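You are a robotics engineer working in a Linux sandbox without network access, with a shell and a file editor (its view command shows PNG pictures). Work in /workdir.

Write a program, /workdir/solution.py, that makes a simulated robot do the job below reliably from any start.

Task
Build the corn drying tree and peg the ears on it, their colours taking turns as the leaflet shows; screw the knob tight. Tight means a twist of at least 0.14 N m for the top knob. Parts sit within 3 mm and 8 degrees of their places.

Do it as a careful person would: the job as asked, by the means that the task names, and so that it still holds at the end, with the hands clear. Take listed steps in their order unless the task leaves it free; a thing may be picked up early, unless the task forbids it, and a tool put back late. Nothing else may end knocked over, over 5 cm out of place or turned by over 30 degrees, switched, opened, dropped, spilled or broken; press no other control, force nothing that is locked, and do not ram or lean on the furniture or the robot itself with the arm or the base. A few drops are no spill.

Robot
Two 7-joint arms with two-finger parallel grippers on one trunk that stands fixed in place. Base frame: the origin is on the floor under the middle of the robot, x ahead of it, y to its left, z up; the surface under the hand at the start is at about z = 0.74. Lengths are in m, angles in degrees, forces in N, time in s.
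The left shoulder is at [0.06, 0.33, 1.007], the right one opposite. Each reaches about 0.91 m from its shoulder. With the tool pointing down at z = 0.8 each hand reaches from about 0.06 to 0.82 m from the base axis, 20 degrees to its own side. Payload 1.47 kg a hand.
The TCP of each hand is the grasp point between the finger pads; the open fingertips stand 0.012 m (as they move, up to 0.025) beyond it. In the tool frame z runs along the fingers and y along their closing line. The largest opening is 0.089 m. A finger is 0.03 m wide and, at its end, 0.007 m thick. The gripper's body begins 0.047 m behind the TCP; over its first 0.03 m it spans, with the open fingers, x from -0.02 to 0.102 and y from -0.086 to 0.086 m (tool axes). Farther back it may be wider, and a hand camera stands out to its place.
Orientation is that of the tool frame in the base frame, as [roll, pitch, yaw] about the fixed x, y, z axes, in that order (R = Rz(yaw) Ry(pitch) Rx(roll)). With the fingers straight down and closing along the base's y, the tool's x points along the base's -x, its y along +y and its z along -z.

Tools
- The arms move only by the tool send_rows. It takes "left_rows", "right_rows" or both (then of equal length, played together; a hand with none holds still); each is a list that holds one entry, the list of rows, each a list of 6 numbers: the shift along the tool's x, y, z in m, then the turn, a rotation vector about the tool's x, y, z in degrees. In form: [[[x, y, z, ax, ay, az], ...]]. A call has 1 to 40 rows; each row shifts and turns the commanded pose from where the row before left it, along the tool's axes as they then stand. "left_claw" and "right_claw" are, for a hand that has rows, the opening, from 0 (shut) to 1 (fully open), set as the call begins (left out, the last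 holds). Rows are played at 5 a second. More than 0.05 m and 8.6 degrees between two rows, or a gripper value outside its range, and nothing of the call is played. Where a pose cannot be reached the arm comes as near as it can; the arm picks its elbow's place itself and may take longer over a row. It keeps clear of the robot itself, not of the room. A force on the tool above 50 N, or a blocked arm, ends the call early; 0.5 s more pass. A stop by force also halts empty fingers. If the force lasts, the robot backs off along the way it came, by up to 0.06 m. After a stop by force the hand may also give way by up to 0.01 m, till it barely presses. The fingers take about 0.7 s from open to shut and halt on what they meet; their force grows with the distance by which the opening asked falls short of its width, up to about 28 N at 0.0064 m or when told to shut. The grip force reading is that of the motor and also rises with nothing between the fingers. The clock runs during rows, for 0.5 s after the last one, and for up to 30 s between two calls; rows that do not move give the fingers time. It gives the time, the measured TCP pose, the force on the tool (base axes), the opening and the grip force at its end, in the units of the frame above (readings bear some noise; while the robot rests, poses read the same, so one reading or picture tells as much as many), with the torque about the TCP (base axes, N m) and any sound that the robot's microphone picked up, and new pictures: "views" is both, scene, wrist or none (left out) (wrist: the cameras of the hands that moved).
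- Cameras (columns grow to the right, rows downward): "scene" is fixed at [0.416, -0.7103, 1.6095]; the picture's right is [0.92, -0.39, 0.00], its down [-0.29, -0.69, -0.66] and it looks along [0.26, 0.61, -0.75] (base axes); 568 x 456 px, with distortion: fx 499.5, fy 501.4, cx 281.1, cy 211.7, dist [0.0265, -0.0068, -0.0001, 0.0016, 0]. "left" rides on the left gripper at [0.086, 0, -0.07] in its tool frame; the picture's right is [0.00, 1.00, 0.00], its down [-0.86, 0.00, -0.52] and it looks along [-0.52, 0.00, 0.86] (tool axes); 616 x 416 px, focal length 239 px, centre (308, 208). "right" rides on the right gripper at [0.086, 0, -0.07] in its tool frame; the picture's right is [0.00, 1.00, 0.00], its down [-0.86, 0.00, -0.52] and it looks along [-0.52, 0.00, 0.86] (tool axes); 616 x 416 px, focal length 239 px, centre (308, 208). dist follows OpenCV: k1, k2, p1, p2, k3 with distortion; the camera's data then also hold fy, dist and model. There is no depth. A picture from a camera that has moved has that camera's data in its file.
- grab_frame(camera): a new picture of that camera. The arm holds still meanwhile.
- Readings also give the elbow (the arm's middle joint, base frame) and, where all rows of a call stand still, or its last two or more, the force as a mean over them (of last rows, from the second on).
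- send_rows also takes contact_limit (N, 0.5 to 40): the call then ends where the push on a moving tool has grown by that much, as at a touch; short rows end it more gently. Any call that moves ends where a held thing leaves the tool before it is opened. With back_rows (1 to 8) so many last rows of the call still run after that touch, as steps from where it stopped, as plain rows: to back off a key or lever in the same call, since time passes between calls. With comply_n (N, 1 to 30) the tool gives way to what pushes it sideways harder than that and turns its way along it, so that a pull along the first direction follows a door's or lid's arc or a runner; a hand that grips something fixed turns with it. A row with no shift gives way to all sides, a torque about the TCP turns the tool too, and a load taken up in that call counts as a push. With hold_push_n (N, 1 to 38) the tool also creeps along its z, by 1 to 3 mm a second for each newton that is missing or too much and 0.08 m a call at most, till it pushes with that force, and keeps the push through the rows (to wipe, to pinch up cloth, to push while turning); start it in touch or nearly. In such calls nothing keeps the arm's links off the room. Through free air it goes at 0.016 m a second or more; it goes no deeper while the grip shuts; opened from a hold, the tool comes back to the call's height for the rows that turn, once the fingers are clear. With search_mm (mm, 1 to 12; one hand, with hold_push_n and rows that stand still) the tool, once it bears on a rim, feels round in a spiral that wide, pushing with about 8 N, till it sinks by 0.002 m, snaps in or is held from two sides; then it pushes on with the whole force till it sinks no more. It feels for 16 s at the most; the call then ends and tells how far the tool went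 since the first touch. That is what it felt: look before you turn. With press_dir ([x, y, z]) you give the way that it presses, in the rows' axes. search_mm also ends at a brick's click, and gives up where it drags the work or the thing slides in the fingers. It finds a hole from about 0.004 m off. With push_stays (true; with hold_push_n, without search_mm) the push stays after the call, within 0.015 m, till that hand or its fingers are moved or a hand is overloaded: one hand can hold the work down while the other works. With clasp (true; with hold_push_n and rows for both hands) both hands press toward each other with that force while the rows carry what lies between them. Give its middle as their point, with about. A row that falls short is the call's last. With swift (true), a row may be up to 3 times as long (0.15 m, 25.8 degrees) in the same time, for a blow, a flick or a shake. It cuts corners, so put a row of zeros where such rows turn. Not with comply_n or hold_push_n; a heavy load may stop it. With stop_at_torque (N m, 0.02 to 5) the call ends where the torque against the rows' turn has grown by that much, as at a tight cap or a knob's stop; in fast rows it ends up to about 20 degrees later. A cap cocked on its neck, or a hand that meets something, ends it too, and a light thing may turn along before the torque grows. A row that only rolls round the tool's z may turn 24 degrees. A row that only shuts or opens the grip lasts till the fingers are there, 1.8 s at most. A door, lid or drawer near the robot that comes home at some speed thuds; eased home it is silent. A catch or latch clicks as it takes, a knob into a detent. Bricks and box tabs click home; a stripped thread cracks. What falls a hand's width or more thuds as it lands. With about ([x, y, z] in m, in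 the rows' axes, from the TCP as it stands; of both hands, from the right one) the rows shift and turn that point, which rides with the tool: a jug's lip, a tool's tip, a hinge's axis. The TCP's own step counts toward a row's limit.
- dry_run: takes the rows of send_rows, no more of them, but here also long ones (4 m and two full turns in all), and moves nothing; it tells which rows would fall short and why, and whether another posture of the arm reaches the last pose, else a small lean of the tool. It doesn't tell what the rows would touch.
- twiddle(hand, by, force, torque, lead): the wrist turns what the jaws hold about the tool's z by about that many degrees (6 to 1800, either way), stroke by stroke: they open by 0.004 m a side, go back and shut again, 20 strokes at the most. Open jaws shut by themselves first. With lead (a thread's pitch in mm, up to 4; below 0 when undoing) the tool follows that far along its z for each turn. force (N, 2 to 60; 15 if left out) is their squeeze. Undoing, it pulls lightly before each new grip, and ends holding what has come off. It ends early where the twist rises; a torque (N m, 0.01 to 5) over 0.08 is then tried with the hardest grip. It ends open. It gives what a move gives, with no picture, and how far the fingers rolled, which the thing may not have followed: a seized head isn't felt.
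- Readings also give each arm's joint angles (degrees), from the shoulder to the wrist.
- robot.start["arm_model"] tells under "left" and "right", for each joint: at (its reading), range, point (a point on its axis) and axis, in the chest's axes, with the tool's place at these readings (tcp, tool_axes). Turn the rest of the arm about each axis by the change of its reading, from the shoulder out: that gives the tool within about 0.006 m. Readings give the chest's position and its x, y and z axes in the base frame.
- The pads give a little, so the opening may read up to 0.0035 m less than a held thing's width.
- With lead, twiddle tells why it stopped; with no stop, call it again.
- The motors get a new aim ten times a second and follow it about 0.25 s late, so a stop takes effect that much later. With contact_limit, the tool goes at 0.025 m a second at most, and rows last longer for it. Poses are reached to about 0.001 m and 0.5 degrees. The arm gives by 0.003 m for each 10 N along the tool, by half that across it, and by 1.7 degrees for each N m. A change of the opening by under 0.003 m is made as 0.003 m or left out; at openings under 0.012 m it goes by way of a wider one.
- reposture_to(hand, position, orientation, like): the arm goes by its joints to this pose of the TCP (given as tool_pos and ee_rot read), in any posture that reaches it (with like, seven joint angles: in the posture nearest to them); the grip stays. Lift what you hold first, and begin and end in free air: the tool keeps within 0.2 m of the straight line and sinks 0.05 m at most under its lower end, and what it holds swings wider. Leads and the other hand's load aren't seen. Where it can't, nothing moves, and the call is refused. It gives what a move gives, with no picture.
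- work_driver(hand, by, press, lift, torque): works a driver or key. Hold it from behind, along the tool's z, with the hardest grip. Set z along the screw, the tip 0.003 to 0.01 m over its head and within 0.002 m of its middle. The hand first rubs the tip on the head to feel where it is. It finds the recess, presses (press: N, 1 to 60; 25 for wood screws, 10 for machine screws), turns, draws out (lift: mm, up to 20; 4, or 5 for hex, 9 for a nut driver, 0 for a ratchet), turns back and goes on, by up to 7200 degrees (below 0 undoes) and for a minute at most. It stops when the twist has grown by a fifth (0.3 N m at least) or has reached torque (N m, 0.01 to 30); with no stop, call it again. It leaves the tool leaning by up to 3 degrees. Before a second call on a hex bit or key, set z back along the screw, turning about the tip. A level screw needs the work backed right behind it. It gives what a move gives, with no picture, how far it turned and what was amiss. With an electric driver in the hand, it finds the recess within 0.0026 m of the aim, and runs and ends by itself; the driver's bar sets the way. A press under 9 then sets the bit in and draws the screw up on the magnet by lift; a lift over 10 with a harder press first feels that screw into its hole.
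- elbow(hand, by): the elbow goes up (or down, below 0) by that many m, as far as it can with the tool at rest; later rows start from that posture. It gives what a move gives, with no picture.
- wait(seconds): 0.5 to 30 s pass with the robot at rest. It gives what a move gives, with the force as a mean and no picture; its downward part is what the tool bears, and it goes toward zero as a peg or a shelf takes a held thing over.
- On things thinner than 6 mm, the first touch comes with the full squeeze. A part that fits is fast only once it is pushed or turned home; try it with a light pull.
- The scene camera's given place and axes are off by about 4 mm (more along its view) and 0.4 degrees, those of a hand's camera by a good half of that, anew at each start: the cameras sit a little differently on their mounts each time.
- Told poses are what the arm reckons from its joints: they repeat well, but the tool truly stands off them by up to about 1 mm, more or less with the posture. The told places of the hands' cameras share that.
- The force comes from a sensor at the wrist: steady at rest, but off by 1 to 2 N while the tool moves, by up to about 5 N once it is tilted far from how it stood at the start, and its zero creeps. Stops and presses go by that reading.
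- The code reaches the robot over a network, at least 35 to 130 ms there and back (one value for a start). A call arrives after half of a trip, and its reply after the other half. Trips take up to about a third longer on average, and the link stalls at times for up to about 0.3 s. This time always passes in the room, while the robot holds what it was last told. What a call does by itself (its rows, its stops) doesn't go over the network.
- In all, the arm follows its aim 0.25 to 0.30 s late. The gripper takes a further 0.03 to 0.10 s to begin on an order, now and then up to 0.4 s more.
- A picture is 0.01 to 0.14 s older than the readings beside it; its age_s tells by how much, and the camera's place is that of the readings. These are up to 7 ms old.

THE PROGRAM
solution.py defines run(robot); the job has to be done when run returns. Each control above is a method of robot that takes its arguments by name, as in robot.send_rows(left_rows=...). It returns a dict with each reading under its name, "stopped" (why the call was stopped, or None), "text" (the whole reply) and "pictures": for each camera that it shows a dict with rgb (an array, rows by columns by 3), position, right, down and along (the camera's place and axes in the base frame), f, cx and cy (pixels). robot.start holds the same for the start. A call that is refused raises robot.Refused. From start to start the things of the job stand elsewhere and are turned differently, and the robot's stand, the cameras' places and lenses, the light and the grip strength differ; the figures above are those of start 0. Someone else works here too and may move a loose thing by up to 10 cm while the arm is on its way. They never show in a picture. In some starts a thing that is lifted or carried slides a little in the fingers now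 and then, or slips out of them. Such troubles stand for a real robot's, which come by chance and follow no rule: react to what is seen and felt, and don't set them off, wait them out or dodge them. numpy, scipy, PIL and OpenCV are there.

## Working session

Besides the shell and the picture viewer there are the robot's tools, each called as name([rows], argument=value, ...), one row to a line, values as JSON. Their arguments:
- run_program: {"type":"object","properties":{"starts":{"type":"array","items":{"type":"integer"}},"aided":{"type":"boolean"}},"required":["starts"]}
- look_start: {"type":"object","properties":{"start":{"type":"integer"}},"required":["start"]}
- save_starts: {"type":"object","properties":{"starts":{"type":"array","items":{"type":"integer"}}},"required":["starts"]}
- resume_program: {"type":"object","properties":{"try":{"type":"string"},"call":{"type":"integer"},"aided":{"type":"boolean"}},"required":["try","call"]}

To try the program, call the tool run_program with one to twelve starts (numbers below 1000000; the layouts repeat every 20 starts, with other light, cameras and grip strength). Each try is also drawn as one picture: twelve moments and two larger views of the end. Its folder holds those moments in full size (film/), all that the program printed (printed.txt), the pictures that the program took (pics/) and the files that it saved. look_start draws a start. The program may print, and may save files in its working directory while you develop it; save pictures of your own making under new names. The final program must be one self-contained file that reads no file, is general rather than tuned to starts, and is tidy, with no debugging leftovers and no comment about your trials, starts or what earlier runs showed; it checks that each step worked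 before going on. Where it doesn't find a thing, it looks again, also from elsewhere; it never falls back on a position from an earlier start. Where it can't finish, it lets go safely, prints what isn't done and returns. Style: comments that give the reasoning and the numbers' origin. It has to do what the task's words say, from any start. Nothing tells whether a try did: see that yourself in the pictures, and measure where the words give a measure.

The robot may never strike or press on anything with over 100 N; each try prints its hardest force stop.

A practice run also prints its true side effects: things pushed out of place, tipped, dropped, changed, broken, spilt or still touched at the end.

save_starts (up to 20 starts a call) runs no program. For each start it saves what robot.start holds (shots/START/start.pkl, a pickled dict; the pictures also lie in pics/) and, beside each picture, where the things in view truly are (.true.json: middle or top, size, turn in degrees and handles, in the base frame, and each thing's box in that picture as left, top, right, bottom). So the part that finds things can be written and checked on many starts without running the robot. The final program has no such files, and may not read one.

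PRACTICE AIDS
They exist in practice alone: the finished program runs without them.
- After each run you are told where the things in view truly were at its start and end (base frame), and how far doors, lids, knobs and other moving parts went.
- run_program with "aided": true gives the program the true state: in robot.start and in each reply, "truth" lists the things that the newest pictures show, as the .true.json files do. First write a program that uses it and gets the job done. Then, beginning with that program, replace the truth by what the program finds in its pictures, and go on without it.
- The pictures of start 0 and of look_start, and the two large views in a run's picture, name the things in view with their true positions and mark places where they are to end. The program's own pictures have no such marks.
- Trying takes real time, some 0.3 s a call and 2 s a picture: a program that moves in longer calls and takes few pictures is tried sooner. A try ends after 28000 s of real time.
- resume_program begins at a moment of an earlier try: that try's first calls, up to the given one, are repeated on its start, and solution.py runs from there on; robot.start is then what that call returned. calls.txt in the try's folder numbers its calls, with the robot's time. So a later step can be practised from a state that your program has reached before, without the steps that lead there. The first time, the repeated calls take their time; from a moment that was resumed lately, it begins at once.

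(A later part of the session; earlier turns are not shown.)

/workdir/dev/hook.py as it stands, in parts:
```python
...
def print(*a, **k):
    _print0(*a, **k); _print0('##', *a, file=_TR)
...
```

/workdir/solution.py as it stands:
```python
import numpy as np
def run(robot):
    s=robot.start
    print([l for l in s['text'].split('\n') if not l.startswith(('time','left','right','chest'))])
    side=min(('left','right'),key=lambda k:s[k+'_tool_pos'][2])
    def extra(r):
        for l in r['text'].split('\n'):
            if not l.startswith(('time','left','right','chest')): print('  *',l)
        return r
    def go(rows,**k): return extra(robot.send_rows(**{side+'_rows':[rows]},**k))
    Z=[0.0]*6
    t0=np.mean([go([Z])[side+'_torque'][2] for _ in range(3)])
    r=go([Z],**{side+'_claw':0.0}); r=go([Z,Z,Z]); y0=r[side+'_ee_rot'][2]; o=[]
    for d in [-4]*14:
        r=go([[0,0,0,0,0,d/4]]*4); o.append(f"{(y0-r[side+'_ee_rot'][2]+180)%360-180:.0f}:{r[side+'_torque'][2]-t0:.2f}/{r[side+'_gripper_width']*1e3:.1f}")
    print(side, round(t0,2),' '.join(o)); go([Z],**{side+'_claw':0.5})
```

resume_program(try="037_start279", call=162)

```text
start 279: the program ran to its end; ended at 636 s after 20 calls; force stops 0; side effects: none; picture: runs/038_start279/film.png
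truly, at the start (base frame, m): drying tree foot middle [0.718, -0.088, 0.827], turned -58.0 degrees; short spacer middle [0.504, -0.059, 0.754], turned -99.0 degrees; large peg wheel middle [0.588, -0.41, 0.758], turned -90.0 degrees; yellow corn ear middle [0.826, 0.259, 0.772], turned 23.0 degrees; red corn ear middle [0.562, 0.196, 0.776], turned 85.0 degrees; yellow corn ear middle [0.765, 0.296, 0.772], turned -158.0 degrees; red corn ear middle [0.626, 0.173, 0.776], turned -125.0 degrees; yellow corn ear middle [0.515, 0.104, 0.776], turned -90.0 degrees; red corn ear middle [0.832, 0.16, 0.772], turned -102.0 degrees; yellow corn ear middle [0.666, 0.312, 0.772], turned -78.0 degrees; red corn ear middle [0.714, 0.078, 0.776], turned 50.0 degrees; long spacer middle [0.486, -0.171, 0.774], turned -99.0 degrees; small peg wheel middle [0.77, -0.41, 0.758], turned -90.0 degrees; purple corn ear middle [0.762, 0.144, 0.776], turned -29.0 degrees; cream corn ear middle [0.693, 0.258, 0.776], turned -166.0 degrees; purple corn ear middle [0.461, 0.264, 0.772], turned -67.0 degrees
truly, at the end (base frame, m): drying tree foot middle [0.651, -0.06, 0.827], turned -68.0 degrees; short spacer middle [0.651, -0.06, 0.767], turned -121.0 degrees; large peg wheel middle [0.651, -0.06, 0.791], turned -54.0 degrees; yellow corn ear middle [0.729, -0.002, 0.817], turned -2.0 degrees; red corn ear middle [0.665, 0.038, 0.817], turned 71.0 degrees; yellow corn ear middle [0.571, -0.117, 0.817], turned 166.0 degrees; red corn ear middle [0.635, -0.157, 0.817], turned -141.0 degrees; yellow corn ear middle [0.708, -0.139, 0.817], turned -115.0 degrees; red corn ear middle [0.553, -0.044, 0.817], turned -97.0 degrees; yellow corn ear middle [0.593, 0.02, 0.817], turned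 -82.0 degrees; red corn ear middle [0.748, -0.075, 0.817], turned 96.0 degrees; long spacer middle [0.651, -0.06, 0.833], turned -84.0 degrees; small peg wheel middle [0.651, -0.059, 0.877], turned -54.0 degrees; purple corn ear middle [0.762, 0.144, 0.776], turned -29.0 degrees; cream corn ear middle [0.693, 0.258, 0.776], turned -166.0 degrees; purple corn ear middle [0.461, 0.264, 0.772], turned -67.0 degrees
['fingers rolled: 1.0', 'strokes: 2', 'stopped: the twist at the wrist rose to the torque asked for']
right 0.01 -4:-0.25/28.7 -8:-0.23/28.7 -12:-0.18/28.7 -16:-0.16/28.7 -20:-0.12/28.7 -24:-0.07/28.7 -28:-0.04/28.7 -32:-0.04/28.7 -36:-0.03/28.7 -40:-0.03/28.7 -44:-0.03/28.7 -48:-0.04/28.7 -52:-0.03/28.7 -56:-0.04/28.7
```

```bash
cd /workdir && cp dev/solution_final_40b4.py solution.py && md5sum solution.py runs/037_start279/solution.py && python -c "import solution; print(callable(solution.run))"
```

```text
40b4e302097a70ec7b7b49a44ec3129e  solution.py
40b4e302097a70ec7b7b49a44ec3129e  runs/037_start279/solution.py
True
```

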